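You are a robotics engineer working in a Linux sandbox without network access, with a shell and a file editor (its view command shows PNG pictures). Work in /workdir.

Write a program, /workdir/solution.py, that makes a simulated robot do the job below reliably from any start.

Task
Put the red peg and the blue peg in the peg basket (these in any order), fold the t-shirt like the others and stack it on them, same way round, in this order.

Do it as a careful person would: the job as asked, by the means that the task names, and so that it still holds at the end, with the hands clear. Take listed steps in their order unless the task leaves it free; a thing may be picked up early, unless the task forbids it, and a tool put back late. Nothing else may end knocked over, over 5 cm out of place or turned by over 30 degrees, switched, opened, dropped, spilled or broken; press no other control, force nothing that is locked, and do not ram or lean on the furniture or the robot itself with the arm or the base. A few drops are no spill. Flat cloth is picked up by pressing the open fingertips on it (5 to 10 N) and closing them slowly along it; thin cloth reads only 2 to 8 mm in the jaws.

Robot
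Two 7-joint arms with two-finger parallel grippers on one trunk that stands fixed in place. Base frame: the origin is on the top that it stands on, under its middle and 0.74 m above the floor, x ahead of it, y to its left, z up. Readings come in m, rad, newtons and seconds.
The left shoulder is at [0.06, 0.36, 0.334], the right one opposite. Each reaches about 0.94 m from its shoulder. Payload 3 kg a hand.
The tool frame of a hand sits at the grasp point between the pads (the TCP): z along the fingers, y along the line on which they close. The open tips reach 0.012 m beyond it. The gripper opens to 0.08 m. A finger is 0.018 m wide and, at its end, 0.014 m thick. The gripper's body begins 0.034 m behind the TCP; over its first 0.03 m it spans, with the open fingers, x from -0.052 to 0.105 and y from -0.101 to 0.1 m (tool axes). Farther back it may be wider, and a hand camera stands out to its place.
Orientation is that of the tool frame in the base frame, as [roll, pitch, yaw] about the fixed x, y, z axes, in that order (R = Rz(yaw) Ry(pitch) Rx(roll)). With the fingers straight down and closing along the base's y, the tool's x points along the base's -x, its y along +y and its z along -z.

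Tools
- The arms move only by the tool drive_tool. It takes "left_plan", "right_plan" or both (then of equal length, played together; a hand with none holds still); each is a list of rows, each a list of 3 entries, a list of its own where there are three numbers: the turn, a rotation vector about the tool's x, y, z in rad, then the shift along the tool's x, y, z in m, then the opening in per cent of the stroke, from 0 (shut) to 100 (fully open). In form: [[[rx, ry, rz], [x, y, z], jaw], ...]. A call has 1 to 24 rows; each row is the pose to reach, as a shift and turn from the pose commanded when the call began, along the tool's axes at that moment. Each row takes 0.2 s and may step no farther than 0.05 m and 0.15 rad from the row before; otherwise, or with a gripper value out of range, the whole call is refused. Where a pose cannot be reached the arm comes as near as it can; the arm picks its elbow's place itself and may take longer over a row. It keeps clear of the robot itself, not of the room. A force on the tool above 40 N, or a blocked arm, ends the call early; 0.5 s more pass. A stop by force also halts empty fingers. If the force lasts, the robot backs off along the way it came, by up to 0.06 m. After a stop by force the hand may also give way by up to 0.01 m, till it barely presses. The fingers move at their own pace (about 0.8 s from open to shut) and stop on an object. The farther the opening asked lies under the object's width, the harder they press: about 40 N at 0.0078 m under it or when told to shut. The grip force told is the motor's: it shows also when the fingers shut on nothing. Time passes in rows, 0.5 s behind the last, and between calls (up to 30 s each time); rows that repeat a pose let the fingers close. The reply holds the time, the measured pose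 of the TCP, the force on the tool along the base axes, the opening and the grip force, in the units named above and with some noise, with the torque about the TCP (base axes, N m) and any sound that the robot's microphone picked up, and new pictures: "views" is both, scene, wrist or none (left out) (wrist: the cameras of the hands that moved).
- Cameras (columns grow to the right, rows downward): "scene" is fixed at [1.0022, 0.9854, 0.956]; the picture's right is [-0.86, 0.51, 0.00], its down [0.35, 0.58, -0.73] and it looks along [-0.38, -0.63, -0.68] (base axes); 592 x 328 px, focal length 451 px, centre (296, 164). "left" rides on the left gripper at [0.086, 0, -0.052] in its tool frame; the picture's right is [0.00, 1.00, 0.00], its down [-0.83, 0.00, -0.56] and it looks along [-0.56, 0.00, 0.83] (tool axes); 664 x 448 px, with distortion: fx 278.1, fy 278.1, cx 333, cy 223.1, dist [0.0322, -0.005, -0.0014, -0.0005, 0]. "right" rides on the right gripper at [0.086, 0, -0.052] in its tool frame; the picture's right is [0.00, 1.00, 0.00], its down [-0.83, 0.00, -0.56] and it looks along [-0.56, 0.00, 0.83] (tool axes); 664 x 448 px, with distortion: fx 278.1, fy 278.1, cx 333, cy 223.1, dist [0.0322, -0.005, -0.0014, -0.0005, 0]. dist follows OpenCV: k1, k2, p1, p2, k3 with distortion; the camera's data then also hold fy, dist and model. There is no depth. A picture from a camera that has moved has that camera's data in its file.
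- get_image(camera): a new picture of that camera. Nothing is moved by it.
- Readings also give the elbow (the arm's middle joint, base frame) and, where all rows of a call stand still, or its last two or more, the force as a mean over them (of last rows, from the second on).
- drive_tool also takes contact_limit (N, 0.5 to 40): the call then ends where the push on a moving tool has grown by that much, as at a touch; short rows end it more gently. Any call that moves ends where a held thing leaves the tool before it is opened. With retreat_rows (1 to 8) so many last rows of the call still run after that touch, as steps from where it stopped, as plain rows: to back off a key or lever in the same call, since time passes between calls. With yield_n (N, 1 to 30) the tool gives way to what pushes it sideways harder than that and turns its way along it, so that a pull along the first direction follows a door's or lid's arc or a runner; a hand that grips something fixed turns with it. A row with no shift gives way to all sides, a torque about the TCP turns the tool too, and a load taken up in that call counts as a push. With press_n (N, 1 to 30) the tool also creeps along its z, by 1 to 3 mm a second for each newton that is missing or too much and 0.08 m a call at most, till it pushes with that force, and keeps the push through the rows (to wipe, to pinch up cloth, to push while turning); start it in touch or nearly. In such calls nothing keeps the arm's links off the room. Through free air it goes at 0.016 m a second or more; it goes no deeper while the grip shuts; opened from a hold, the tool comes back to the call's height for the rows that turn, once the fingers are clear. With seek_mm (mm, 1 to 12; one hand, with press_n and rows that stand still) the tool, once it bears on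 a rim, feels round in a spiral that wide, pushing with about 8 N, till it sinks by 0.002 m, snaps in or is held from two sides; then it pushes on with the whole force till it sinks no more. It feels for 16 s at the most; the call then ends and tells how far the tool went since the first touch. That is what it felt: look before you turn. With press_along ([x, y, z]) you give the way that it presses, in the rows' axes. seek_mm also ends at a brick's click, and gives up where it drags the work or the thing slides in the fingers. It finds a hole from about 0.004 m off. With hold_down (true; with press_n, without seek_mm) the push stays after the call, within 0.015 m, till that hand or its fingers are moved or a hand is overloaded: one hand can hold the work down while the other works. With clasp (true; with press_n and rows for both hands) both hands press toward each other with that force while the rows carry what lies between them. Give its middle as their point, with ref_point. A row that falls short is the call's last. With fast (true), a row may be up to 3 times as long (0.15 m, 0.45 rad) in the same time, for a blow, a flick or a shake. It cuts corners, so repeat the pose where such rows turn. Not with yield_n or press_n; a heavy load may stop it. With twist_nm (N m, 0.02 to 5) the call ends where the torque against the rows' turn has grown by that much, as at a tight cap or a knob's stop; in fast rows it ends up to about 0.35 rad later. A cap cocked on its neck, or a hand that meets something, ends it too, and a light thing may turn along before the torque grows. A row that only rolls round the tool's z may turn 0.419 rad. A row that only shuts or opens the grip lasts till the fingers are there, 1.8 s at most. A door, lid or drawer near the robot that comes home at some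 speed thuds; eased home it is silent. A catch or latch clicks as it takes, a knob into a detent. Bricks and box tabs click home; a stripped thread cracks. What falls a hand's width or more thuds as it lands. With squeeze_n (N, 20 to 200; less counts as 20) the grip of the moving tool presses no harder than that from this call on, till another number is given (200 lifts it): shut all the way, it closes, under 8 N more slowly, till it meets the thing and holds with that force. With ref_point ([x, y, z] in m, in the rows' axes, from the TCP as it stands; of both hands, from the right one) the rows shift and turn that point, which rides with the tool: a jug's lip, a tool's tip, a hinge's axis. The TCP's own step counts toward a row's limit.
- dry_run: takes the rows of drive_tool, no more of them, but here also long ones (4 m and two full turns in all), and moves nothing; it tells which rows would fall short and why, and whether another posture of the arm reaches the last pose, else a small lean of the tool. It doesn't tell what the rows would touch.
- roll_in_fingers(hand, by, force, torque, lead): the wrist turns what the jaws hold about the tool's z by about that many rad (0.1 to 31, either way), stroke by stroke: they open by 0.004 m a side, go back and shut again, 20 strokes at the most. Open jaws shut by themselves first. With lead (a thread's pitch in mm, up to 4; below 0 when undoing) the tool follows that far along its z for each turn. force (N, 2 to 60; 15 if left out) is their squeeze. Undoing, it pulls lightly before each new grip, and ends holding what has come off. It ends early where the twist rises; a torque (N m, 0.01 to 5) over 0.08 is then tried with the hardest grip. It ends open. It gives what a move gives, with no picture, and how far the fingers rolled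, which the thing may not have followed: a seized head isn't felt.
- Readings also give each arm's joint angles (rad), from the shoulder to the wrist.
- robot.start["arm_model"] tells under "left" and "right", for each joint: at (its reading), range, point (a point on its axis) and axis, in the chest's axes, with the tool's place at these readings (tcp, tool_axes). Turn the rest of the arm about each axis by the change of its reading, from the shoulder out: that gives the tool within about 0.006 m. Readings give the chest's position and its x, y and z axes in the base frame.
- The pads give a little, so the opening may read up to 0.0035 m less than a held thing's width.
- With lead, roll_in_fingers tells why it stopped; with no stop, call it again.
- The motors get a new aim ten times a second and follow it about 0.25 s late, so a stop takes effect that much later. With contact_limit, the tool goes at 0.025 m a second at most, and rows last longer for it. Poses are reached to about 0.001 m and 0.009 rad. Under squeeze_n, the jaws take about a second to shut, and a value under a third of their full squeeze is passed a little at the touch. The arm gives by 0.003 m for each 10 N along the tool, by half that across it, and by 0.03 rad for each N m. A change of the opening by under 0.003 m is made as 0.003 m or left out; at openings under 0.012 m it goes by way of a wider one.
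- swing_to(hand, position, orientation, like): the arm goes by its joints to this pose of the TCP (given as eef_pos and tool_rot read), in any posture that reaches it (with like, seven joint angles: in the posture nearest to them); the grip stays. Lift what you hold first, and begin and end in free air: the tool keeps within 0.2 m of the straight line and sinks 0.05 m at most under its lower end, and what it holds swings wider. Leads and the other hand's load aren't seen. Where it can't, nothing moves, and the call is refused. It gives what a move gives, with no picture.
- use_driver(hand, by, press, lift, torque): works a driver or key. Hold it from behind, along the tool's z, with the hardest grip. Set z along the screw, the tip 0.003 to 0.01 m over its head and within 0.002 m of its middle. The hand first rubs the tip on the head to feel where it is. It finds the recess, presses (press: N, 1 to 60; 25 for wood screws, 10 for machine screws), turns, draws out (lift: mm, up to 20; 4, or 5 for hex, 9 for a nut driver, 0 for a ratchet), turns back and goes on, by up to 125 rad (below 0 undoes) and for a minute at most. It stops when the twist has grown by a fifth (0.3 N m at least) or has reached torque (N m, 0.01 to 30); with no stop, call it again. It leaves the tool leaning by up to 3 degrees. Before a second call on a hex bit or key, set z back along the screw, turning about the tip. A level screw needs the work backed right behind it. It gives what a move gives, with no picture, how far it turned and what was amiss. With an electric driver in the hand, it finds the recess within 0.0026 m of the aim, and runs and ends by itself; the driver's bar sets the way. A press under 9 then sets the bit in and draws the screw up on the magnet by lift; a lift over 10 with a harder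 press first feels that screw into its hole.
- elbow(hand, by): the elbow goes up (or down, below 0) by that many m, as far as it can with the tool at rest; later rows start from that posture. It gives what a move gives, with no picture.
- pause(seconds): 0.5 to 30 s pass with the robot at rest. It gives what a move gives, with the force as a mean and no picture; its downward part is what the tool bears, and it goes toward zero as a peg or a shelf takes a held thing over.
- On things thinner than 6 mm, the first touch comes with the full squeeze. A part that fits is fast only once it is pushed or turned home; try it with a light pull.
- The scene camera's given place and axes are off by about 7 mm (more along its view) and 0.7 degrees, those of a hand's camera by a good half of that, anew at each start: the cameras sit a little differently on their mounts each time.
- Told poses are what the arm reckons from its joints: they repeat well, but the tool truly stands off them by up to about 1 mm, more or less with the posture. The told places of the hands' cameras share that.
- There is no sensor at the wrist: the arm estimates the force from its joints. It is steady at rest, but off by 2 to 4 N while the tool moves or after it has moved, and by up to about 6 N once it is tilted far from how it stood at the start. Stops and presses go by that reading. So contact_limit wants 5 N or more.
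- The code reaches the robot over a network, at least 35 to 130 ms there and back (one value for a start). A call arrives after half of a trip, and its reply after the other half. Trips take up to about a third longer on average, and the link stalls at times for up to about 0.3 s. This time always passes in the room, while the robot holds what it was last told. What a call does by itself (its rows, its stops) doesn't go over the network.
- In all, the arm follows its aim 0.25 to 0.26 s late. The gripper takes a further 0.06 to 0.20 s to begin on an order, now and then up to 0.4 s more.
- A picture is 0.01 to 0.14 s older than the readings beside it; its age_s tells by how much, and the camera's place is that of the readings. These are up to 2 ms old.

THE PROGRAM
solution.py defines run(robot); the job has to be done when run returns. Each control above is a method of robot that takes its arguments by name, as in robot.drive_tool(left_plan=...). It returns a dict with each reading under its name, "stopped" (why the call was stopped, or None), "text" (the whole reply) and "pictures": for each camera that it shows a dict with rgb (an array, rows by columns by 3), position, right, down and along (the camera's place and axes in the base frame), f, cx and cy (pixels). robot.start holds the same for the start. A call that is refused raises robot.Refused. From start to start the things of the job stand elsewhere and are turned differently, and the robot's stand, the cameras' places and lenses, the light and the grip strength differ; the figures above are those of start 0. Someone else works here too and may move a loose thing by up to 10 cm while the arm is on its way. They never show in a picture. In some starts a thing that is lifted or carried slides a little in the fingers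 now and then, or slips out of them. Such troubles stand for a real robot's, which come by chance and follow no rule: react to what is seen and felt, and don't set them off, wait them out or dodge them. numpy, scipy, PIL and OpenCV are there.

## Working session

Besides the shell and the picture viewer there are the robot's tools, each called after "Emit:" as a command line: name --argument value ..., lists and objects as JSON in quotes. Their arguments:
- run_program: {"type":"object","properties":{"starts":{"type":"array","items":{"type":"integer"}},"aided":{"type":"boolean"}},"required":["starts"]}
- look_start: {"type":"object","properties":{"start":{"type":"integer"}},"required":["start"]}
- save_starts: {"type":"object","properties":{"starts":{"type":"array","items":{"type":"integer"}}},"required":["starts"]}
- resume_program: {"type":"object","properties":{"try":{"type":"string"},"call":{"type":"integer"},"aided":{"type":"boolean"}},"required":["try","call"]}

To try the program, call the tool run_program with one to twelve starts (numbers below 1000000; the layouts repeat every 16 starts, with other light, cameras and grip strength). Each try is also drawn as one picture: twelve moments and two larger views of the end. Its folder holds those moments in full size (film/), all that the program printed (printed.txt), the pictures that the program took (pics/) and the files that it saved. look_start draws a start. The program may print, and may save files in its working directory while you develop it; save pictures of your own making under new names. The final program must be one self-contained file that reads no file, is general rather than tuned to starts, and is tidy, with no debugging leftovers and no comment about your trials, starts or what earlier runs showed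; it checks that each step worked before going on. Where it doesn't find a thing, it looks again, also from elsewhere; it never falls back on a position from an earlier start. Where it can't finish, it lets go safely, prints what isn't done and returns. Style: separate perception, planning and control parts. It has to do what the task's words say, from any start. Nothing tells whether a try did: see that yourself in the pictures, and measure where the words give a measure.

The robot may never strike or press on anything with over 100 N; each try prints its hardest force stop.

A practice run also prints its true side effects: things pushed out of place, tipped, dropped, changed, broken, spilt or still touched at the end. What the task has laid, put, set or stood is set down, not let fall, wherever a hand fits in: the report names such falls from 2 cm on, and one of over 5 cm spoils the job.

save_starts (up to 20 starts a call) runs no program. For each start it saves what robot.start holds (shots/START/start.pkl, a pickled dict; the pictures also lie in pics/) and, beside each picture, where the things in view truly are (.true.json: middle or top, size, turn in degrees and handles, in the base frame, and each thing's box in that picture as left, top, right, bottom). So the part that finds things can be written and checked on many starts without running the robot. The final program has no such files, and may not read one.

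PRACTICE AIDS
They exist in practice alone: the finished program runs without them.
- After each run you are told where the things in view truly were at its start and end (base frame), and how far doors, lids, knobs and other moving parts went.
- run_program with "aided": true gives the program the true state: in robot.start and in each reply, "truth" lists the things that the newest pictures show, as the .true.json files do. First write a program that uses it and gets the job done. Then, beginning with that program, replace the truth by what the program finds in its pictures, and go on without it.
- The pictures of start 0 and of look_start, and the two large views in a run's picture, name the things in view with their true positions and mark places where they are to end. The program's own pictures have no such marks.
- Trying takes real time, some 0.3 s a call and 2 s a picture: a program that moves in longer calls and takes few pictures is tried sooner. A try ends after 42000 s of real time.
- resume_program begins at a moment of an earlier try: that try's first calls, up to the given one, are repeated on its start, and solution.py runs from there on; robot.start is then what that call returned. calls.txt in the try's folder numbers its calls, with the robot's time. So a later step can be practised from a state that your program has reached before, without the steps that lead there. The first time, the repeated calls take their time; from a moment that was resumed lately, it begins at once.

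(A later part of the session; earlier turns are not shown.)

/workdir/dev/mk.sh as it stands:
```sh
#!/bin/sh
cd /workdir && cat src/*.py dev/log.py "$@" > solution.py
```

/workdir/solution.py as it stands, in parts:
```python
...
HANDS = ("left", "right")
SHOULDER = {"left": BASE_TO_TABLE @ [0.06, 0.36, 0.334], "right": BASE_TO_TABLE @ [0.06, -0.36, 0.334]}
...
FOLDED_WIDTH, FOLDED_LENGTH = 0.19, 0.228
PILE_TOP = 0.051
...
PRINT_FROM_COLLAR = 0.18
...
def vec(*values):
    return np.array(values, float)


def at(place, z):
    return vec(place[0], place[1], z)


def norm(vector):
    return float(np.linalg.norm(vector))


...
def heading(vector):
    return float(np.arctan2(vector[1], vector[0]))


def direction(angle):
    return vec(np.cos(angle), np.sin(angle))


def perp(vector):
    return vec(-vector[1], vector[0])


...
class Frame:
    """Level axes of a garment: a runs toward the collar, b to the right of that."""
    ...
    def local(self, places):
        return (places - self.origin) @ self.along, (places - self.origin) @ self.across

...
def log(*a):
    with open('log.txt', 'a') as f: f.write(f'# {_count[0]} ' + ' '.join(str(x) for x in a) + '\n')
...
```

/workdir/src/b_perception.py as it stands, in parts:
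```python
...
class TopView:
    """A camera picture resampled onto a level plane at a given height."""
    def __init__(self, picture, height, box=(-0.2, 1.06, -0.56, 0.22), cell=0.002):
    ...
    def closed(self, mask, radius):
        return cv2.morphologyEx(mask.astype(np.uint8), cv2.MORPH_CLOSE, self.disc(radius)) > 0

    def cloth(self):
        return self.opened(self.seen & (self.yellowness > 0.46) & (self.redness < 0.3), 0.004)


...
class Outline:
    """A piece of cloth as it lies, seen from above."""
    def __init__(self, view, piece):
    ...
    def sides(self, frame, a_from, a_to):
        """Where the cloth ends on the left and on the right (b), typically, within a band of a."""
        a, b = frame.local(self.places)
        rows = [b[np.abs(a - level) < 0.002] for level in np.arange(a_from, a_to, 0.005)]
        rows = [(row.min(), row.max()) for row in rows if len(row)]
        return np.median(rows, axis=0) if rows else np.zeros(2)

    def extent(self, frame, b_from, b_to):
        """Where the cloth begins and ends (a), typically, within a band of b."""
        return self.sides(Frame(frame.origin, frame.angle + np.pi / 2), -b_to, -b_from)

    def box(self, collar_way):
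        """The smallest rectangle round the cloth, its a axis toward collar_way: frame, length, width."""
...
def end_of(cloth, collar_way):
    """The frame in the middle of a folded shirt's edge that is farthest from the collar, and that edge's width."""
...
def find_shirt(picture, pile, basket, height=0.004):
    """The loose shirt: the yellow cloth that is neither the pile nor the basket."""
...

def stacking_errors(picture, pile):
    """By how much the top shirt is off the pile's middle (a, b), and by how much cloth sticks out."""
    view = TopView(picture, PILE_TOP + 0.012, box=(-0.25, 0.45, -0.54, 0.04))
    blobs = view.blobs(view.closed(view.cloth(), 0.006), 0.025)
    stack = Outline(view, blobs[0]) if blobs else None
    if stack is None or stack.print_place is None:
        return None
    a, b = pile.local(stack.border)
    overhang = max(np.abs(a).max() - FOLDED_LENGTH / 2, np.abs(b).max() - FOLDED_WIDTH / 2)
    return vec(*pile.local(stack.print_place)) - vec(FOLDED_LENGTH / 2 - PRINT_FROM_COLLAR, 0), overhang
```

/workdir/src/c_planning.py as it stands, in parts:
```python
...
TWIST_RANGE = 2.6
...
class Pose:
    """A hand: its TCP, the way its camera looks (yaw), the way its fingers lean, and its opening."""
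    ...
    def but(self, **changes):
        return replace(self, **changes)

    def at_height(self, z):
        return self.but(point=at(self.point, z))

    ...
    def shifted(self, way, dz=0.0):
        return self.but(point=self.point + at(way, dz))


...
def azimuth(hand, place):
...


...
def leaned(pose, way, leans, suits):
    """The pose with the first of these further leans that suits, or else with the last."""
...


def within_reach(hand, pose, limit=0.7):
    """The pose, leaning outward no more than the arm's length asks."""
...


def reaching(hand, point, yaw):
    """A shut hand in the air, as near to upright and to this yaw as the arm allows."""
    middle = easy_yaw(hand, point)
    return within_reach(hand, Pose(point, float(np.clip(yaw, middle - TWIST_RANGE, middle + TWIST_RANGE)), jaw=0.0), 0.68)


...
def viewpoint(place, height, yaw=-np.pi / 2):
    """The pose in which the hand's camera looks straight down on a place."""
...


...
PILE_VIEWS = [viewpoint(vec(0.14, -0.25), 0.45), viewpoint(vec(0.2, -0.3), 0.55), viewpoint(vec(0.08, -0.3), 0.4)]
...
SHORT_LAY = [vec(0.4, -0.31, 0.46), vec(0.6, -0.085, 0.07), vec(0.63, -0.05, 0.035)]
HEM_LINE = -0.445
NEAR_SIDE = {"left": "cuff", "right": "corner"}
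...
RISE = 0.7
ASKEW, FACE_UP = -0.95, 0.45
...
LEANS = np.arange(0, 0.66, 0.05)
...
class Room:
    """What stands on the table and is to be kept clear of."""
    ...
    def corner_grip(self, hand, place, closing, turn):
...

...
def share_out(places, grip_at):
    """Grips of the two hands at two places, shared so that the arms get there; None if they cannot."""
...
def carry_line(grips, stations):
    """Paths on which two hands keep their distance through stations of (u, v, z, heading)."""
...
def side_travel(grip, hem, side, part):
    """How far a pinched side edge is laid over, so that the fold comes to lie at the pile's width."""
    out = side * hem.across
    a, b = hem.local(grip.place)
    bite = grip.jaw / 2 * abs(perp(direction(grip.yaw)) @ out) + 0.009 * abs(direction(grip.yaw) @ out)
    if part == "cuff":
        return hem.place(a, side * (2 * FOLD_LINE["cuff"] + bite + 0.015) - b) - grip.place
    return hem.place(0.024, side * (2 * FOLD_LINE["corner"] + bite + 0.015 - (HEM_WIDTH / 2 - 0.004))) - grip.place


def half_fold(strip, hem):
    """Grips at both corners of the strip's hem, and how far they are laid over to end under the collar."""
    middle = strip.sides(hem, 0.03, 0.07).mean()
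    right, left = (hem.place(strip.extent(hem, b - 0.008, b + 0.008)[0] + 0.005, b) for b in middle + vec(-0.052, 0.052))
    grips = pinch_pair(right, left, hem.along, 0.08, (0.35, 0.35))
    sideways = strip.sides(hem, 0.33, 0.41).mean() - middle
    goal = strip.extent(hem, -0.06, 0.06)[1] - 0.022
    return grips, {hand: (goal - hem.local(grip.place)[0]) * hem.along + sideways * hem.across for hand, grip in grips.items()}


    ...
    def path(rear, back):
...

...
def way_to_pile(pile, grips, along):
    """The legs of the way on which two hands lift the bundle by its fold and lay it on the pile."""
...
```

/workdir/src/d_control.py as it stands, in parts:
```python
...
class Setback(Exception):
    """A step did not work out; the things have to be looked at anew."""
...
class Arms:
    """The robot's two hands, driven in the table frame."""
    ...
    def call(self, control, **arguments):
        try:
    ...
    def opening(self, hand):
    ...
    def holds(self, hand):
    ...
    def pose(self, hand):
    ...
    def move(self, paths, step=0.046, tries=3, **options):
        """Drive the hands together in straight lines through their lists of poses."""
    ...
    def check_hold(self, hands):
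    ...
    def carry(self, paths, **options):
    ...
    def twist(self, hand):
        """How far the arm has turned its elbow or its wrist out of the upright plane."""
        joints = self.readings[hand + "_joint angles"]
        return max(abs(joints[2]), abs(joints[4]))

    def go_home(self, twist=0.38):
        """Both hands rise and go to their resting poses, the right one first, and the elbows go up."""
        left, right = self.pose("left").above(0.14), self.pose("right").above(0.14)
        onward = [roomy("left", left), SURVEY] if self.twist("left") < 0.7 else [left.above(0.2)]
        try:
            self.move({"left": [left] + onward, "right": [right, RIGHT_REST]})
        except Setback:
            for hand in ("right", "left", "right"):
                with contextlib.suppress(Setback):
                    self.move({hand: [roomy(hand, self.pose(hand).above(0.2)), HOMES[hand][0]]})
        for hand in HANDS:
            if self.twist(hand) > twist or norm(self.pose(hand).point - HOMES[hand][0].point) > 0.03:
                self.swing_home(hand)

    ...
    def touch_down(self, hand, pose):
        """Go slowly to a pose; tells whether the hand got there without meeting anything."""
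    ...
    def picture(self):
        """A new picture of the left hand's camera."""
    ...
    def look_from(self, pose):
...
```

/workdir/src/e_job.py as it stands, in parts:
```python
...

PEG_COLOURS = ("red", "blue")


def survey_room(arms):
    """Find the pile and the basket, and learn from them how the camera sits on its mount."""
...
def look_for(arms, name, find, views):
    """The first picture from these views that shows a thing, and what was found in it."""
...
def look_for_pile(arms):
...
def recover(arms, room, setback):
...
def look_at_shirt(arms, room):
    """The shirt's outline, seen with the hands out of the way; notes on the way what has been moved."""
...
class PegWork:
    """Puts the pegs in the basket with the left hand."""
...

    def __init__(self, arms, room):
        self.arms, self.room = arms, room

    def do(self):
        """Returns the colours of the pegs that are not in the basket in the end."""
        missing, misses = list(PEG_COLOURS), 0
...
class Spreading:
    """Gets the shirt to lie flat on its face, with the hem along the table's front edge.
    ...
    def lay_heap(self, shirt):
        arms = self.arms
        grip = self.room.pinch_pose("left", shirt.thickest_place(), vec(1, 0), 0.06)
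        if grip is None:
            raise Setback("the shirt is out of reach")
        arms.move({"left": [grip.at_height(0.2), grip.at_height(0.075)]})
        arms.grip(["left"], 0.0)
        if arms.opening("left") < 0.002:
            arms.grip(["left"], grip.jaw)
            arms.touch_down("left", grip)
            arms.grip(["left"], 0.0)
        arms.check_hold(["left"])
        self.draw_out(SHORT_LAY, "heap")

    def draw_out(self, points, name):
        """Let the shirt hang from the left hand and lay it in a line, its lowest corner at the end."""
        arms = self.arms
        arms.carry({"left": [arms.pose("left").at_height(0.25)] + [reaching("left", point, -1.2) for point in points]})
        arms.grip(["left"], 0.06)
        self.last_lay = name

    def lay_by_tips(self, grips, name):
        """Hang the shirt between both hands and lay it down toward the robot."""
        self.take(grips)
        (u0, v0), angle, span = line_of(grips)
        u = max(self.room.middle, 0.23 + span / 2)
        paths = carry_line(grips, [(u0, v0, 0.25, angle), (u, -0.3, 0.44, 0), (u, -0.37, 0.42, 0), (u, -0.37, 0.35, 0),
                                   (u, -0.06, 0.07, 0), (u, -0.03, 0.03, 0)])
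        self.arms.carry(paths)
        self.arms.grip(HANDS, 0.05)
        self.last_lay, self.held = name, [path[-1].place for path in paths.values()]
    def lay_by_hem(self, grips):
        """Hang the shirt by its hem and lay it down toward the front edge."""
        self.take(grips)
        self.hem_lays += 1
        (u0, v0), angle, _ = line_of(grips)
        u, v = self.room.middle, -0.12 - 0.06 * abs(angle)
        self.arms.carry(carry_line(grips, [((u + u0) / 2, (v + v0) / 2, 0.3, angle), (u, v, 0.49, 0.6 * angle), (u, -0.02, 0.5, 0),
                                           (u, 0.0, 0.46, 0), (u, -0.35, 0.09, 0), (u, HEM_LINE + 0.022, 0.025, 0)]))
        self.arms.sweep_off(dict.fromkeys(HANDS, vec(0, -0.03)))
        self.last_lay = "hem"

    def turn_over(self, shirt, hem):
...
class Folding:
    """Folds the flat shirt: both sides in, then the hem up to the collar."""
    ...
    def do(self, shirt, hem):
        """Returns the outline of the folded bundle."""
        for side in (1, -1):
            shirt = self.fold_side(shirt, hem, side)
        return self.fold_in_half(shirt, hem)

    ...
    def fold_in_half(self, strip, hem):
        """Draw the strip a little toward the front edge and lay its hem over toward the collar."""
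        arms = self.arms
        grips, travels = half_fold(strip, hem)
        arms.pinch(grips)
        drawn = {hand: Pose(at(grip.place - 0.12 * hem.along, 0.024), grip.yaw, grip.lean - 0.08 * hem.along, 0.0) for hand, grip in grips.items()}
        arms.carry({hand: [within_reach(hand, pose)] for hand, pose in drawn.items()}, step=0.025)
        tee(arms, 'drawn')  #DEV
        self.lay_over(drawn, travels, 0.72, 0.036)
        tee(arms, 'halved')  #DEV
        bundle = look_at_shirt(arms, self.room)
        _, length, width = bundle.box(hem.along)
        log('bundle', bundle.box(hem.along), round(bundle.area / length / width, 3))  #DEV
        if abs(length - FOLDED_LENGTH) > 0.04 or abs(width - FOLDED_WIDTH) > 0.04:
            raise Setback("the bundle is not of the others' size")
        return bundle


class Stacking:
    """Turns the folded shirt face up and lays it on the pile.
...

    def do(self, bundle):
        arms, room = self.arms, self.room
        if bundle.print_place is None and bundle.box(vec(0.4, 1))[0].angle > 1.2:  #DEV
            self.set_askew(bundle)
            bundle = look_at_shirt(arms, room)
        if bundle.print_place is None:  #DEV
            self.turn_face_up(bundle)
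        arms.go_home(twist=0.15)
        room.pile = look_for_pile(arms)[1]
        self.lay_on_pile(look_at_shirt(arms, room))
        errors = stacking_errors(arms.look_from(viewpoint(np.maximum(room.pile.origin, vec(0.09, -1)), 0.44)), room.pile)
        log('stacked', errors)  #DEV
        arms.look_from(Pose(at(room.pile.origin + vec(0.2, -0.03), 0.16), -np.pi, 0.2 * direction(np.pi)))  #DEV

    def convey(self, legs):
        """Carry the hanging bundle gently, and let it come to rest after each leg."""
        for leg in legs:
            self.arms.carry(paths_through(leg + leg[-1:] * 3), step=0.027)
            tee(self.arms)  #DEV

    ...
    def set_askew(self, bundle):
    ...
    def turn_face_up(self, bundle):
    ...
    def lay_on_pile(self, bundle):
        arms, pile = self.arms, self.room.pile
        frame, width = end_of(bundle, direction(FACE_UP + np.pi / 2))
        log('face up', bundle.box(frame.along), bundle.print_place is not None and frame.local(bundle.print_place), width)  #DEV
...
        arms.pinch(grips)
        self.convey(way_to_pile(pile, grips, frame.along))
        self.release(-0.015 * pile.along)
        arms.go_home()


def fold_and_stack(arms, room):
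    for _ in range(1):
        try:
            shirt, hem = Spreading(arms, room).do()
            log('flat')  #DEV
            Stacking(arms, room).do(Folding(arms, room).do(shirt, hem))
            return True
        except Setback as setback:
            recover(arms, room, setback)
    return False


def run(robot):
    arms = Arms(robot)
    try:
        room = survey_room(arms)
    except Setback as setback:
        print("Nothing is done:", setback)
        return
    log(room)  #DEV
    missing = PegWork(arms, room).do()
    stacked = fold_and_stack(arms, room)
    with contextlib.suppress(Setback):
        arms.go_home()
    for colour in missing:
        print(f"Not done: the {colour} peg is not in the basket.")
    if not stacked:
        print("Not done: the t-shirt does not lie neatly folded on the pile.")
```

```bash
cd /workdir && python3 - <<'E'
p='src/c_planning.py'; s=open(p).read()
s=s.replace('''    return within_reach(hand, Pose(point, float(np.clip(yaw, middle - TWIST_RANGE, middle + TWIST_RANGE)), jaw=0.0), 0.68)
''','''    pose = within_reach(hand, Pose(point, float(np.clip(yaw, middle - TWIST_RANGE, middle + TWIST_RANGE)), jaw=0.0), 0.68)
    return leaned(pose, -direction(azimuth(hand, point)), LEANS, lambda p: norm((p.wrist - SHOULDER[hand])[:2]) > 0.405)
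''')
s=s.replace('FOLD_LINE = {"cuff": 0.086, "corner": 0.077}','FOLD_LINE = {"cuff": 0.09, "corner": 0.077}')
s=s.replace('''        return hem.place(a, side * (2 * FOLD_LINE["cuff"] + bite + 0.015) - b) - grip.place
''','''        return hem.place(a - 0.02 * (side < 0), side * (2 * FOLD_LINE["cuff"] + bite + 0.015) + 0.003 - b) - grip.place
''')
s=s.replace("sideways = strip.sides(hem, 0.33, 0.41).mean() - middle","sideways = (strip.sides(hem, 0.33, 0.41).mean() - middle) / 2")
s=s.replace("strip.extent(hem, -0.06, 0.06)[1] - 0.022","strip.extent(hem, -0.06, 0.06)[1] - 0.014")
open(p,'w').write(s)

p='src/d_control.py'; s=open(p).read()
s=s.replace('''    def go_home(self''','''    def raise_elbow(self, hand):
        if self.twist(hand) > 0.6:
            with contextlib.suppress(Setback):
                self.call("elbow", hand=hand, by=0.2)

    def go_home(self''')
open(p,'w').write(s)

p='src/b_perception.py'; s=open(p).read()
a=s.index('def stacking_errors')
s=s[:a]+'''def misfolding(bundle, collar_way):
    """By how much a folded shirt's outline differs from the size of the others."""
    frame, width = end_of(bundle, collar_way)
    a, b = frame.local(bundle.border)
    log('size', round(np.ptp(a), 3), round(np.ptp(b), 3), round(width, 3), round(frame.angle - heading(collar_way), 2))  #DEV
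    return max(abs(np.ptp(a) - FOLDED_LENGTH), np.ptp(b) - FOLDED_WIDTH, FOLDED_WIDTH - width)


def misplacement(picture, pile):
    """By how much the top shirt is off the pile's middle or reaches over its edges; None if no pile shows."""
    view = TopView(picture, PILE_TOP + 0.009, box=(-0.25, 0.45, -0.54, 0.04))
    blobs = view.blobs(view.closed(view.cloth(), 0.006), 0.025)
    if not blobs:
        return None
    stack = Outline(view, blobs[0])
    if stack.print_place is None:
        return np.inf
    a, b = pile.local(stack.border)
    offset = vec(*pile.local(stack.print_place)) - vec(FOLDED_LENGTH / 2 - PRINT_FROM_COLLAR, 0)
    log('stacked', offset.round(3), np.round([-a.min() - FOLDED_LENGTH / 2, a.max() - FOLDED_LENGTH / 2, -b.min() - FOLDED_WIDTH / 2, b.max() - FOLDED_WIDTH / 2], 3))  #DEV
    return max(np.abs(a).max() - FOLDED_LENGTH / 2, np.abs(b).max() - FOLDED_WIDTH / 2, *np.abs(offset))


'''
open(p,'w').write(s)

p='src/e_job.py'; s=open(p).read()
s=s.replace('''        u, v = self.room.middle, -0.12 - 0.06 * abs(angle)
        self.arms.carry(carry_line(grips, [((u + u0) / 2, (v + v0) / 2, 0.3, angle), (u, v, 0.49, 0.6 * angle), (u, -0.02, 0.5, 0),
                                           (u, 0.0, 0.46, 0), (u, -0.35, 0.09, 0), (u, HEM_LINE + 0.022, 0.025, 0)]))
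''','''        u, v = self.room.middle, max(-0.12 - max(0.16 * angle, -0.06 * angle), -0.38)
        lift = [((u + u0) / 2, min(v, (v + v0) / 2), 0.28, angle), (u, v, 0.49, 0.5 * angle), (u, 0.8 * v, 0.5, 0)]
        lay = [(u, -0.02, 0.5, 0), (u, 0.0, 0.46, 0), (u, -0.35, 0.09, 0), (u, HEM_LINE + 0.022, 0.025, 0)]
        paths = carry_line(grips, lift + lay)
        self.arms.carry({hand: path[:-len(lay)] for hand, path in paths.items()})
        self.arms.raise_elbow("left")
        self.arms.carry({hand: path[-len(lay):] for hand, path in paths.items()})
''')
s=s.replace('''        arms.check_hold(["left"])
        self.draw_out(SHORT_LAY, "heap")
''','''        arms.check_hold(["left"])
        self.draw_out(SHORT_LAY, "heap")

    def take_off_pile(self):
        """Draw a badly laid shirt off the pile, unless it lies on the table for the most part."""
        arms, room = self.arms, self.room
        arms.go_home()
        loose = find_shirt(arms.picture(), room.pile, room.basket)
        if loose and loose.area > 0.03:
            return
        for place in room.pile.place(vec(-0.06, 0.02, -0.09), vec(0.05, 0.06, 0.02)):
            grip = Pose(at(place, PILE_TOP + 0.013), -np.pi / 2, jaw=0.05)
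            arms.move({"left": [grip.at_height(0.16), grip.at_height(0.1)]})
            arms.touch_down("left", grip)
            arms.grip(["left"], 0.0)
            if arms.holds("left"):
                arms.carry({"left": [grip.but(jaw=0.0).shifted((0.05, 0), 0.15)]})
                return self.draw_out(SHORT_LAY, "heap")
''')
s=s.replace('''        bundle = look_at_shirt(arms, self.room)
        _, length, width = bundle.box(hem.along)
        log('bundle', bundle.box(hem.along), round(bundle.area / length / width, 3))  #DEV
        if abs(length - FOLDED_LENGTH) > 0.04 or abs(width - FOLDED_WIDTH) > 0.04:
            raise Setback("the bundle is not of the others' size")
        return bundle
''','')
s=s.replace('''        """Returns the outline of the folded bundle."""
''','').replace("        return self.fold_in_half(shirt, hem)","        self.fold_in_half(shirt, hem)")
a=s.index('    def do(self, bundle):'); b=s.index('    def convey')
s=s[:a].replace('''        self.arms, self.room = arms, room

''','''        self.arms, self.room = arms, room

''')+'''    def do(self, slack):
        """Returns by how much the shirt is out of place on the pile."""
        arms, room = self.arms, self.room
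        self.set_askew(self.look_at_bundle(0.0, slack))
        self.turn_face_up(self.look_at_bundle(ASKEW, slack))
        arms.go_home(twist=0.15)
        room.pile = look_for_pile(arms)[1]
        bundle = self.look_at_bundle(FACE_UP, slack + 0.006)
        if bundle.print_place is None:
            raise Setback("the bundle does not show its front")
        self.lay_on_pile(bundle)
        above = viewpoint(np.maximum(room.pile.origin, vec(0.09, -1)), 0.44)
        error = look_for(arms, "pile", lambda seen: misplacement(seen, room.pile), [above] + PILE_VIEWS)[1]  #DEV
        arms.look_from(Pose(at(room.pile.origin + vec(0.2, -0.03), 0.16), -np.pi, 0.2 * direction(np.pi)))  #DEV
        return error  #DEV
        return look_for(arms, "pile", lambda seen: misplacement(seen, room.pile), [above] + PILE_VIEWS)[1]

    def look_at_bundle(self, turn, slack):
        bundle = look_at_shirt(self.arms, self.room)
        log({0.0: 'bundle', ASKEW: 'askew', FACE_UP: 'face up'}[turn])  #DEV
        if misfolding(bundle, direction(turn + np.pi / 2)) > 0.025 + slack:
            raise Setback("the bundle is not of the others' size")
        return bundle

'''+s[b:]
s=s.replace('''    def __init__(self, arms, room):
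        self.arms, self.room = arms, room

    def do(self, slack):''','''    def __init__(self, arms, room):
        self.arms, self.room = arms, room
        self.reached_pile = False

    def do(self, slack):''')
s=s.replace('''        self.convey(way_to_pile(''','''        self.reached_pile = True
        self.convey(way_to_pile(''')
import re
s=re.sub(r"        log\('askew', bundle.box.*\n","",s); s=re.sub(r"        log\('face up', bundle.box.*\n","",s)
a=s.index('def fold_and_stack')
s=s[:a]+'''def fold_and_stack(arms, room):
    """Tells whether the shirt lies neatly on the pile; one that does not is shaken out and folded anew."""
    stacking = Stacking(arms, room)
    for slack in SLACKS:
        try:
            spreading = Spreading(arms, room)
            if stacking.reached_pile:
                spreading.take_off_pile()
            shirt, hem = spreading.do()
            log('flat')  #DEV
            stacking = Stacking(arms, room)
            Folding(arms, room).do(shirt, hem)
            if stacking.do(slack) < min(0.02 + slack, 0.025):
                return True
            print("setback: the shirt does not lie square on the pile")
        except Setback as setback:
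            recover(arms, room, setback)
    return False


def run(robot):
    arms = Arms(robot)
    try:
        room = survey_room(arms)
    except Setback as setback:
        print("Nothing is done:", setback)
        return
    log(room)  #DEV
    pegs = PegWork(arms, room)
    pegs.do()
    stacked = fold_and_stack(arms, room)
    missing = pegs.do()
    with contextlib.suppress(Setback):
        arms.go_home()
    for colour in missing:
        print(f"Not done: the {colour} peg is not in the basket.")
    if not stacked:
        print("Not done: the t-shirt does not lie neatly folded on the pile.")
'''
s=s.replace('PEG_COLOURS = ("red", "blue")','PEG_COLOURS = ("red", "blue")\nSLACKS = (0.0, 0.002, 0.005, 0.03)')
open(p,'w').write(s)
E
cat > dev/w1.py <<'E'
SLACKS = (0.0, 0.03)
_ready = Spreading.lies_ready
_forced = []
def _lies_ready(self, shirt, hem):
    ok = _ready(self, shirt, hem)
    if ok and self.room.pile.angle > 1.65 and not _forced:
        _forced.append(1); log('forced page turn'); self.turn_over(shirt, hem); raise Setback('forced')
    return ok
Spreading.lies_ready = _lies_ready
E
cat > dev/r4b.py <<'E'
def qs(arms): return '/'.join(','.join(f"{x:.1f}" for x in arms.readings[h + '_joint angles']) for h in HANDS)
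def run(robot):
    arms = Arms(robot); arms.go_home(); room = Room(Frame(vec(-0.002, -0.243), 1.544), vec(0.8, -0.2))
    Arms.check_hold = lambda s, h: None
    def pinch(s, g, hover=0.14): s.move({h: [g[h].at_height(0.14), g[h].shifted((0, 0), 0.02)] for h in g}); print('pinch', qs(s))
    Arms.pinch = pinch
    _r = Arms.raise_elbow
    def r(s, h): print(' before', qs(s)); _r(s, h); print(' after', qs(s), s.readings['text'][:100].replace('\n', ' '))
    Arms.raise_elbow = r
    for m, a, s in ((vec(0.255, -0.287), 1.58, 0.265), (vec(0.45, -0.29), 1.8, 0.3), (vec(0.5, -0.25), -0.9, 0.32)):
        g = share_out([m + s / 2 * direction(a), m - s / 2 * direction(a)], lambda h, p, t: room.corner_grip(h, p, perp(direction(a)), t))
        try: Spreading(arms, room).lay_by_hem(g); print(' end', qs(arms))
        except Exception as e: print('FAIL', e)
        arms.go_home()
    Spreading(arms, room).take_off_pile(); print('off', qs(arms), arms.pose('left').point, arms.opening('left'))
    arms.go_home()
E
sh dev/mk.sh dev/r4b.py; python3 -c "
exec(open('solution.py').read())"
```

```text
(no output)
```

Emit:
resume_program --try "010_start10" --call 7

```text
refused: try: one of 032_start74, 033_start58, 034_start10, 035_start58, 036_start58, 037_start58, 038_start58, 039_start58, 040_start10, 041_start10, 042_start58, 043_start58
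```

```bash
cd /workdir && ls && wc -l src/*.py && cat dev/mk.sh && cat dev/r4b.py && cat dev/w1.py
```

```text
__pycache__
dev
pics
runs
shots
solution.py
src
src_v012
src_v029
src_v032
src_v039
start0
view
   93 src/a_geometry.py
  338 src/b_perception.py
  399 src/c_planning.py
  174 src/d_control.py
  462 src/e_job.py
 1466 total
#!/bin/sh
cd /workdir && cat src/*.py dev/log.py "$@" > solution.py
def qs(arms): return '/'.join(','.join(f"{x:.1f}" for x in arms.readings[h + '_joint angles']) for h in HANDS)
def run(robot):
    arms = Arms(robot); arms.go_home(); room = Room(Frame(vec(-0.002, -0.243), 1.544), vec(0.8, -0.2))
    Arms.check_hold = lambda s, h: None
    def pinch(s, g, hover=0.14): s.move({h: [g[h].at_height(0.14), g[h].shifted((0, 0), 0.02)] for h in g}); print('pinch', qs(s))
    Arms.pinch = pinch
    _r = Arms.raise_elbow
    def r(s, h): print(' before', qs(s)); _r(s, h); print(' after', qs(s), s.readings['text'][:100].replace('\n', ' '))
    Arms.raise_elbow = r
    for m, a, s in ((vec(0.255, -0.287), 1.58, 0.265), (vec(0.45, -0.29), 1.8, 0.3), (vec(0.5, -0.25), -0.9, 0.32)):
        g = share_out([m + s / 2 * direction(a), m - s / 2 * direction(a)], lambda h, p, t: room.corner_grip(h, p, perp(direction(a)), t))
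        try: Spreading(arms, room).lay_by_hem(g); print(' end', qs(arms))
        except Exception as e: print('FAIL', e)
        arms.go_home()
    Spreading(arms, room).take_off_pile(); print('off', qs(arms), arms.pose('left').point, arms.opening('left'))
    arms.go_home()
SLACKS = (0.0, 0.03)
_ready = Spreading.lies_ready
_forced = []
def _lies_ready(self, shirt, hem):
    ok = _ready(self, shirt, hem)
    if ok and self.room.pile.angle > 1.65 and not _forced:
        _forced.append(1); log('forced page turn'); self.turn_over(shirt, hem); raise Setback('forced')
    return ok
Spreading.lies_ready = _lies_ready
```

```bash
cd /workdir && cat src/e_job.py
```

```text
# ======================================================================================
# The job
# ======================================================================================

PEG_COLOURS = ("red", "blue")
SLACKS = (0.0, 0.002, 0.005, 0.03)


def survey_room(arms):
    """Find the pile and the basket, and learn from them how the camera sits on its mount."""
    arms.go_home()
    pictures = [arms.picture()]
    pile_picture = look_for_pile(arms)[0]
    pictures += [arms.look_from(view) for view in TURNED_VIEWS + TRAY_VIEWS[:1]]
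    baskets = [(picture, find_basket(picture)) for picture in pictures]
    sightings = [[(picture, at(place, BASKET_RIM)) for picture, place in baskets if place is not None]]
    for colour in PEG_COLOURS:
        pegs = [(picture, find_peg(picture, colour)) for picture in pictures]
        sightings.append([(picture, at(peg.place, PEG_MIDDLE)) for picture, peg in pegs if peg])
    arms.mount = fit_mount(sightings)
    log('mount', arms.mount.round(4).tolist(), [len(s) for s in sightings])  #DEV
    return Room(find_pile(remounted(pile_picture, arms.mount)) or look_for_pile(arms)[1], look_for_basket(arms)[1])


def look_for(arms, name, find, views):
    """The first picture from these views that shows a thing, and what was found in it."""
    for view in views:
        picture = arms.look_from(view.but(jaw=0.0) if arms.holds("left") else view)
        found = find(picture)
        if found is not None:
            return picture, found
    raise Setback(f"the {name} is nowhere to be seen")


def look_for_pile(arms):
    return look_for(arms, "pile", find_pile, PILE_VIEWS)


def look_for_basket(arms):
    return look_for(arms, "basket", find_basket, TRAY_VIEWS)


def let_go(arms, room):
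    """Lower whatever the hands hold onto the free part of the table, and open them."""
    holding = [hand for hand in HANDS if arms.holds(hand)]
    for hand in reversed(HANDS):
        with contextlib.suppress(Setback):
            pose = arms.pose(hand)
            if holding[:1] == [hand] and pose.point[2] > 0.06:
                place = np.clip(pose.place, vec(room.middle - 0.04, -0.3), vec(room.middle + 0.08, -0.18))
                yaw = easy_yaw(hand, place)
                arms.move({hand: [pose.above(0.14), reaching(hand, at(place, max(pose.point[2], 0.14)), yaw),
                                  reaching(hand, at(place, 0.09), yaw)]})
                arms.touch_down(hand, reaching(hand, at(place, 0.025), yaw))
        with contextlib.suppress(Setback):
            if arms.jaw[hand] < 0.03:
                arms.grip([hand], 0.04)
            if hand == "right" and "left" in holding:
                arms.move({hand: [arms.pose(hand).above(0.2), RIGHT_REST]})


def recover(arms, room, setback):
    print("setback:", str(setback)[:120])
    log('setback', setback)  #DEV
    let_go(arms, room)


def look_at_shirt(arms, room):
    """The shirt's outline, seen with the hands out of the way; notes on the way what has been moved."""
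    arms.go_home()
    picture = arms.picture()
    basket, pile = find_basket(picture), find_pile(picture)
    if basket is not None:
        room.basket = basket
    if pile is not None and norm(pile.origin - room.pile.origin) > 0.03:
        room.pile = pile
    shirt = find_shirt(picture, room.pile, room.basket)
    return shirt or look_for(arms, "shirt", lambda seen: find_shirt(seen, room.pile, room.basket), SHIRT_VIEWS)[1]


class PegWork:
    """Puts the pegs in the basket with the left hand."""

    GRIP_HEIGHT, CARRY_HEIGHT = 0.027, 0.083

    def __init__(self, arms, room):
        self.arms, self.room = arms, room

    def do(self):
        """Returns the colours of the pegs that are not in the basket in the end."""
        missing, misses = list(PEG_COLOURS), 0
        for _ in range(9):
            try:
                picture, self.room.basket = look_for_basket(self.arms)
                missing = [colour for colour in PEG_COLOURS if not peg_lies_in(picture, colour, self.room.basket)]
                if not missing:
                    break
                others = [find_peg(picture, colour) for colour in PEG_COLOURS if colour not in missing]
                self.pick(missing[misses // 2 % len(missing)], picture)
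                self.set_in_basket([peg for peg in others if peg])
            except Setback as setback:
                misses += 1
                recover(self.arms, self.room, setback)
        return missing

    def pose_at(self, peg, z, jaw):
        return self.room.peg_grip(peg).at_height(z).but(jaw=jaw)

    def pick(self, colour, picture):
        arms = self.arms
        peg = find_peg(picture, colour)
        for _ in range(3):
            peg = peg or look_for(arms, colour + " peg", lambda seen: find_peg(seen, colour), TRAY_VIEWS)[1]
            hover = self.pose_at(peg, 0.1, 0.045)
            arms.move({"left": [hover]})
            peg = find_peg(arms.picture(), colour)
            if peg and norm(peg.place - hover.place) < 0.012:
                break
        else:
            raise Setback(f"the {colour} peg does not lie still")
        arms.move({"left": [self.pose_at(peg, 0.045, 0.04)]}, step=0.025)
        arms.touch_down("left", self.pose_at(peg, 0.012, 0.04))
        grip = self.pose_at(peg, min(arms.pose("left").point[2] + 0.005, self.GRIP_HEIGHT), 0.04)
        arms.play({"left": [grip, grip, grip.but(jaw=0.0)]})
        if not 0.006 < arms.opening("left") < 0.028:
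            raise Setback(f"the {colour} peg is not in the jaws")
        arms.carry({"left": [arms.pose("left").at_height(self.CARRY_HEIGHT)]}, step=0.025)

    def set_in_basket(self, others):
        arms, room = self.arms, self.room
        axis = others[0].axis if others else arms.pose("left").yaw
        side = perp(direction(axis))
        if others and (others[0].place - room.basket) @ side > 0:
            side = -side
        for _ in range(3):
            above = self.pose_at(Peg(room.basket + 0.012 * side, axis), self.CARRY_HEIGHT, 0.0)
            arms.carry({"left": [above]}, step=0.035)
            seen = find_basket(arms.picture(), least_score=0.25)
            if seen is not None and norm(seen - room.basket) < 0.007:
                break
            aim, room.basket = room.basket, look_for_basket(arms)[1]
            if norm(room.basket - aim) < 0.005:
                arms.carry({"left": [above]})
                break
        else:
            raise Setback("the basket does not stand still")
        low = above.at_height(0.044 if others else 0.037)
        if not arms.touch_down("left", low) and arms.pose("left").point[2] > 0.056:
            arms.move({"left": [above]})
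            raise Setback("the peg met something on its way into the basket")
        arms.grip(["left"], arms.opening("left") + 0.01)
        arms.move({"left": [arms.pose("left").at_height(0.12)]}, step=0.025)


class Spreading:
    """Gets the shirt to lie flat on its face, with the hem along the table's front edge.

    Hung from any point and drawn out, a shirt ends in a hem corner or a sleeve. Hung from that, it
    ends in the corner diagonally opposite. Held by this diagonal its lowest flap is the other
    sleeve, held by both sleeves it shows a clean hem, and held by the hem it falls open.
    """

    def __init__(self, arms, room):
        self.arms, self.room = arms, room
        self.last_lay, self.held = None, None
        self.lines = self.hem_lays = self.misses = 0

    def do(self):
        """Returns the flat shirt's outline and the frame of its hem."""
        for _ in range(24):
            try:
                shirt = look_at_shirt(self.arms, self.room)
                log('look', self.last_lay, self.lines, self.hem_lays, self.misses)  #DEV
                hem = find_hem(shirt)
                if hem and self.lies_ready(shirt, hem):
                    return shirt, hem
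                self.lay_anew(shirt, hem)
                self.misses = 0
            except Setback as setback:
                self.misses += 1
                recover(self.arms, self.room, setback)
        raise Setback("the shirt could not be spread out")

    def in_place(self, hem):
        return norm(hem.origin - vec(self.room.middle, HEM_LINE)) < 0.035 and abs(hem.angle - np.pi / 2) < 0.12

    def lies_ready(self, shirt, hem):
        log('placed', self.in_place(hem), hem, 'uneven', round(unevenness(shirt, hem), 3), 'up', faces_up(shirt, hem))  #DEV
        return self.in_place(hem) and not faces_up(shirt, hem) and unevenness(shirt, hem) < 0.009 + 0.003 * self.hem_lays

    def lay_anew(self, shirt, hem):
        """Make the most advanced of the lays that the shirt's state and the arms' reach allow."""
        room, bite = self.room, 0.018 + 0.008 * min(self.misses, 2)
        if self.misses < 2:
            if hem and self.last_lay == "hem" and self.in_place(hem):
                if faces_up(shirt, hem):
                    return self.turn_over(shirt, hem)
                cuffs = [side_point(shirt, hem, side, "cuff") for side in (1, -1)]
                grips = self.hem_lays in (2, 4) and room.tip_grips(shirt, cuffs, bite)
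                if grips:
                    return self.lay_by_tips(grips, "sleeves")
            grips = hem and self.hem_lays < 5 and room.hem_grips(shirt, hem)
            if grips:
                return self.lay_by_hem(grips)
            grips = self.last_lay == "diagonal" and room.tip_grips(shirt, flap_corners(shirt, self.held), bite)
            if grips:
                return self.lay_by_tips(grips, "sleeves")
            if self.last_lay not in (None, "heap") and self.hem_lays < 5:
                for tips in shirt.tip_pairs():
                    grips = norm(np.subtract(*tips)) > 0.48 - 0.012 * self.lines and room.tip_grips(shirt, tips, bite)
                    if grips:
                        return self.lay_by_tips(grips, "diagonal")
        ends = [tip for pair in shirt.tip_pairs() for tip in sorted(pair, key=sum, reverse=self.misses % 4 > 1)]
        grip = next(filter(None, (room.tip_grip("left", shirt, tip, bite) for tip in ends)), None)
        if grip is None or self.misses % 5 == 4 or (self.last_lay is None and shirt.length() < 0.32):
            return self.lay_heap(shirt)
        self.take({"left": grip})
        self.draw_out(LONG_LAY, "line")
        self.lines, self.hem_lays = self.lines + 1, 0

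    def take(self, grips):
        self.arms.pinch(grips)
        self.last_lay = None

    def lay_heap(self, shirt):
        arms = self.arms
        grip = self.room.pinch_pose("left", shirt.thickest_place(), vec(1, 0), 0.06)
        if grip is None:
            raise Setback("the shirt is out of reach")
        arms.move({"left": [grip.at_height(0.2), grip.at_height(0.075)]})
        arms.grip(["left"], 0.0)
        if arms.opening("left") < 0.002:
            arms.grip(["left"], grip.jaw)
            arms.touch_down("left", grip)
            arms.grip(["left"], 0.0)
        arms.check_hold(["left"])
        self.draw_out(SHORT_LAY, "heap")

    def take_off_pile(self):
        """Draw a badly laid shirt off the pile, unless it lies on the table for the most part."""
        arms, room = self.arms, self.room
        arms.go_home()
        loose = find_shirt(arms.picture(), room.pile, room.basket)
        if loose and loose.area > 0.03:
            return
        for place in room.pile.place(vec(-0.06, 0.02, -0.09), vec(0.05, 0.06, 0.02)):
            grip = Pose(at(place, PILE_TOP + 0.013), -np.pi / 2, jaw=0.05)
            arms.move({"left": [grip.at_height(0.16), grip.at_height(0.1)]})
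            arms.touch_down("left", grip)
            arms.grip(["left"], 0.0)
            if arms.holds("left"):
                arms.carry({"left": [grip.but(jaw=0.0).shifted((0.05, 0), 0.15)]})
                return self.draw_out(SHORT_LAY, "heap")

    def draw_out(self, points, name):
        """Let the shirt hang from the left hand and lay it in a line, its lowest corner at the end."""
        arms = self.arms
        arms.carry({"left": [arms.pose("left").at_height(0.25)] + [reaching("left", point, -1.2) for point in points]})
        arms.grip(["left"], 0.06)
        self.last_lay = name

    def lay_by_tips(self, grips, name):
        """Hang the shirt between both hands and lay it down toward the robot."""
        self.take(grips)
        (u0, v0), angle, span = line_of(grips)
        u = max(self.room.middle, 0.23 + span / 2)
        paths = carry_line(grips, [(u0, v0, 0.25, angle), (u, -0.3, 0.44, 0), (u, -0.37, 0.42, 0), (u, -0.37, 0.35, 0),
                                   (u, -0.06, 0.07, 0), (u, -0.03, 0.03, 0)])
        self.arms.carry(paths)
        self.arms.grip(HANDS, 0.05)
        self.last_lay, self.held = name, [path[-1].place for path in paths.values()]

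    def lay_by_hem(self, grips):
        """Hang the shirt by its hem and lay it down toward the front edge."""
        self.take(grips)
        self.hem_lays += 1
        (u0, v0), angle, _ = line_of(grips)
        u, v = self.room.middle, max(-0.12 - max(0.16 * angle, -0.06 * angle), -0.38)
        lift = [((u + u0) / 2, min(v, (v + v0) / 2), 0.28, angle), (u, v, 0.49, 0.5 * angle), (u, 0.8 * v, 0.5, 0)]
        lay = [(u, -0.02, 0.5, 0), (u, 0.0, 0.46, 0), (u, -0.35, 0.09, 0), (u, HEM_LINE + 0.022, 0.025, 0)]
        paths = carry_line(grips, lift + lay)
        self.arms.carry({hand: path[:-len(lay)] for hand, path in paths.items()})
        self.arms.raise_elbow("left")
        self.arms.carry({hand: path[-len(lay):] for hand, path in paths.items()})
        self.arms.sweep_off(dict.fromkeys(HANDS, vec(0, -0.03)))
        self.last_lay = "hem"

    def turn_over(self, shirt, hem):
        grips = seam_grips(self.room, shirt, hem)
        self.take(grips)
        self.arms.carry(page_turn(self.room, grips))
        self.arms.grip(HANDS, 0.03)
        self.last_lay, self.hem_lays = "page", 0


class Folding:
    """Folds the flat shirt: both sides in, then the hem up to the collar."""

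    def __init__(self, arms, room):
        self.arms, self.room = arms, room

    def do(self, shirt, hem):
        for side in (1, -1):
            shirt = self.fold_side(shirt, hem, side)
        self.fold_in_half(shirt, hem)

    def lay_over(self, grips, travels, rise, height):
        count = int(max(map(norm, travels.values())) / 0.035) + 3
        self.arms.carry({hand: [within_reach(hand, pose) for pose in fold_arc(grip, travels[hand], rise, height, count)]
                         for hand, grip in grips.items()})
        self.arms.grip(grips, 0.016)

    def fold_side(self, shirt, hem, side):
        """Fold in the far (+1) or the near (-1) side; what springs back or slips is folded again."""
        for _ in range(5):
            edges = side_edges(shirt, hem, side)
            log('edges', edges.round(3).tolist())  #DEV
            loose = [part for part, edge in (("cuff", edges[2]), ("corner", edges[0])) if edge > 0.118]
            if not loose:
                break
            parts = {"left": loose[0]} if side > 0 else {hand: part for hand, part in NEAR_SIDE.items() if part in loose}
            try:
                grips = {hand: side_grip(self.room, shirt, hem, side, hand, part) for hand, part in parts.items()}
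                self.arms.pinch(grips)
                self.lay_over(grips, {hand: side_travel(grips[hand], hem, side, part) for hand, part in parts.items()}, RISE, 0.026)
            except Setback as setback:
                recover(self.arms, self.room, setback)
            shirt = look_at_shirt(self.arms, self.room)
        if np.abs(side_edges(shirt, hem, side) - FOLDED_WIDTH / 2).max() > 0.03:
            raise Setback("a side is not folded where it should be")
        return shirt

    def fold_in_half(self, strip, hem):
        """Draw the strip a little toward the front edge and lay its hem over toward the collar."""
        arms = self.arms
        grips, travels = half_fold(strip, hem)
        arms.pinch(grips)
        drawn = {hand: Pose(at(grip.place - 0.12 * hem.along, 0.024), grip.yaw, grip.lean - 0.08 * hem.along, 0.0) for hand, grip in grips.items()}
        arms.carry({hand: [within_reach(hand, pose)] for hand, pose in drawn.items()}, step=0.025)
        tee(arms, 'drawn')  #DEV
        self.lay_over(drawn, travels, 0.72, 0.036)
        tee(arms, 'halved')  #DEV


class Stacking:
    """Turns the folded shirt face up and lays it on the pile.

    Two hands carry it by its fold. They cannot turn it by half a turn in one go, so they first slide
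    it askew and change places. Then they lay it face up and take it anew, leaning as they will have
    to over the pile, because a twisted grip opens the bundle.
    """

    def __init__(self, arms, room):
        self.arms, self.room = arms, room
        self.reached_pile = False

    def do(self, slack):
        """Returns by how much the shirt is out of place on the pile."""
        arms, room = self.arms, self.room
        self.set_askew(self.look_at_bundle(0.0, slack))
        self.turn_face_up(self.look_at_bundle(ASKEW, slack))
        arms.go_home(twist=0.15)
        room.pile = look_for_pile(arms)[1]
        bundle = self.look_at_bundle(FACE_UP, slack + 0.006)
        if bundle.print_place is None:
            raise Setback("the bundle does not show its front")
        self.lay_on_pile(bundle)
        above = viewpoint(np.maximum(room.pile.origin, vec(0.09, -1)), 0.44)
        error = look_for(arms, "pile", lambda seen: misplacement(seen, room.pile), [above] + PILE_VIEWS)[1]  #DEV
        arms.look_from(Pose(at(room.pile.origin + vec(0.2, -0.03), 0.16), -np.pi, 0.2 * direction(np.pi)))  #DEV
        return error  #DEV
        return look_for(arms, "pile", lambda seen: misplacement(seen, room.pile), [above] + PILE_VIEWS)[1]

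    def look_at_bundle(self, turn, slack):
        bundle = look_at_shirt(self.arms, self.room)
        log({0.0: 'bundle', ASKEW: 'askew', FACE_UP: 'face up'}[turn])  #DEV
        if misfolding(bundle, direction(turn + np.pi / 2)) > 0.025 + slack:
            raise Setback("the bundle is not of the others' size")
        return bundle

    def convey(self, legs):
        """Carry the hanging bundle gently, and let it come to rest after each leg."""
        for leg in legs:
            self.arms.carry(paths_through(leg + leg[-1:] * 3), step=0.027)
            tee(self.arms)  #DEV

    def release(self, way):
        """Open both hands a little and lift them straight off the fold."""
        self.arms.grip(HANDS, 0.022)
        self.arms.move({hand: [self.arms.pose(hand).shifted(way, 0.05)] for hand in HANDS}, step=0.02)

    def set_askew(self, bundle):
        arms = self.arms
        frame, width = end_of(bundle, vec(0, 1))
        grips = pinch_pair(*fold_ends(frame, width), frame.along, 0.13, SPLAY)
        arms.pinch(grips)
        middle, angle, span = line_of(grips)
        along, relay = direction(ASKEW + np.pi / 2), vec(0.42, -0.305)
        arms.carry(paths_through([pair_at(middle, angle, span, 0.04, SPLAY), pair_at(relay + 0.01 * along, ASKEW, span, 0.04, SPLAY),
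                                  pair_at(relay, ASKEW, span, 0.025, SPLAY)]), step=0.03)
        self.release(-0.01 * along)
        arms.move(paths_through([pair_at(relay, ASKEW / 2, span + 0.1, 0.15, jaw=0.022)]))

    def turn_face_up(self, bundle):
        arms = self.arms
        frame, width = end_of(bundle, direction(ASKEW + np.pi / 2))
        left, right = fold_ends(frame, width)
        grips = pinch_pair(right, left, frame.along, 0.13, SPLAY)
        arms.move(paths_through(way_across(grips)))
        arms.pinch(grips, hover=0.06)
        self.convey(way_face_up(grips, frame.along))
        self.release(0.01 * direction(FACE_UP - np.pi / 2))

    def lay_on_pile(self, bundle):
        arms, pile = self.arms, self.room.pile
        frame, width = end_of(bundle, direction(FACE_UP + np.pi / 2))
        grips = pinch_pair(*fold_ends(frame, width, 0.077, grip_shift(pile)), frame.along, 0.13, ASIDE)
        arms.pinch(grips)
        self.reached_pile = True
        self.convey(way_to_pile(pile, grips, frame.along))
        self.release(-0.015 * pile.along)
        arms.go_home()


def fold_and_stack(arms, room):
    """Tells whether the shirt lies neatly on the pile; one that does not is shaken out and folded anew."""
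    stacking = Stacking(arms, room)
    for slack in SLACKS:
        try:
            spreading = Spreading(arms, room)
            if stacking.reached_pile:
                spreading.take_off_pile()
            shirt, hem = spreading.do()
            log('flat')  #DEV
            stacking = Stacking(arms, room)
            Folding(arms, room).do(shirt, hem)
            if stacking.do(slack) < min(0.02 + slack, 0.025):
                return True
            print("setback: the shirt does not lie square on the pile")
        except Setback as setback:
            recover(arms, room, setback)
    return False


def run(robot):
    arms = Arms(robot)
    try:
        room = survey_room(arms)
    except Setback as setback:
        print("Nothing is done:", setback)
        return
    log(room)  #DEV
    pegs = PegWork(arms, room)
    pegs.do()
    stacked = fold_and_stack(arms, room)
    missing = pegs.do()
    with contextlib.suppress(Setback):
        arms.go_home()
    for colour in missing:
        print(f"Not done: the {colour} peg is not in the basket.")
    if not stacked:
        print("Not done: the t-shirt does not lie neatly folded on the pile.")
```

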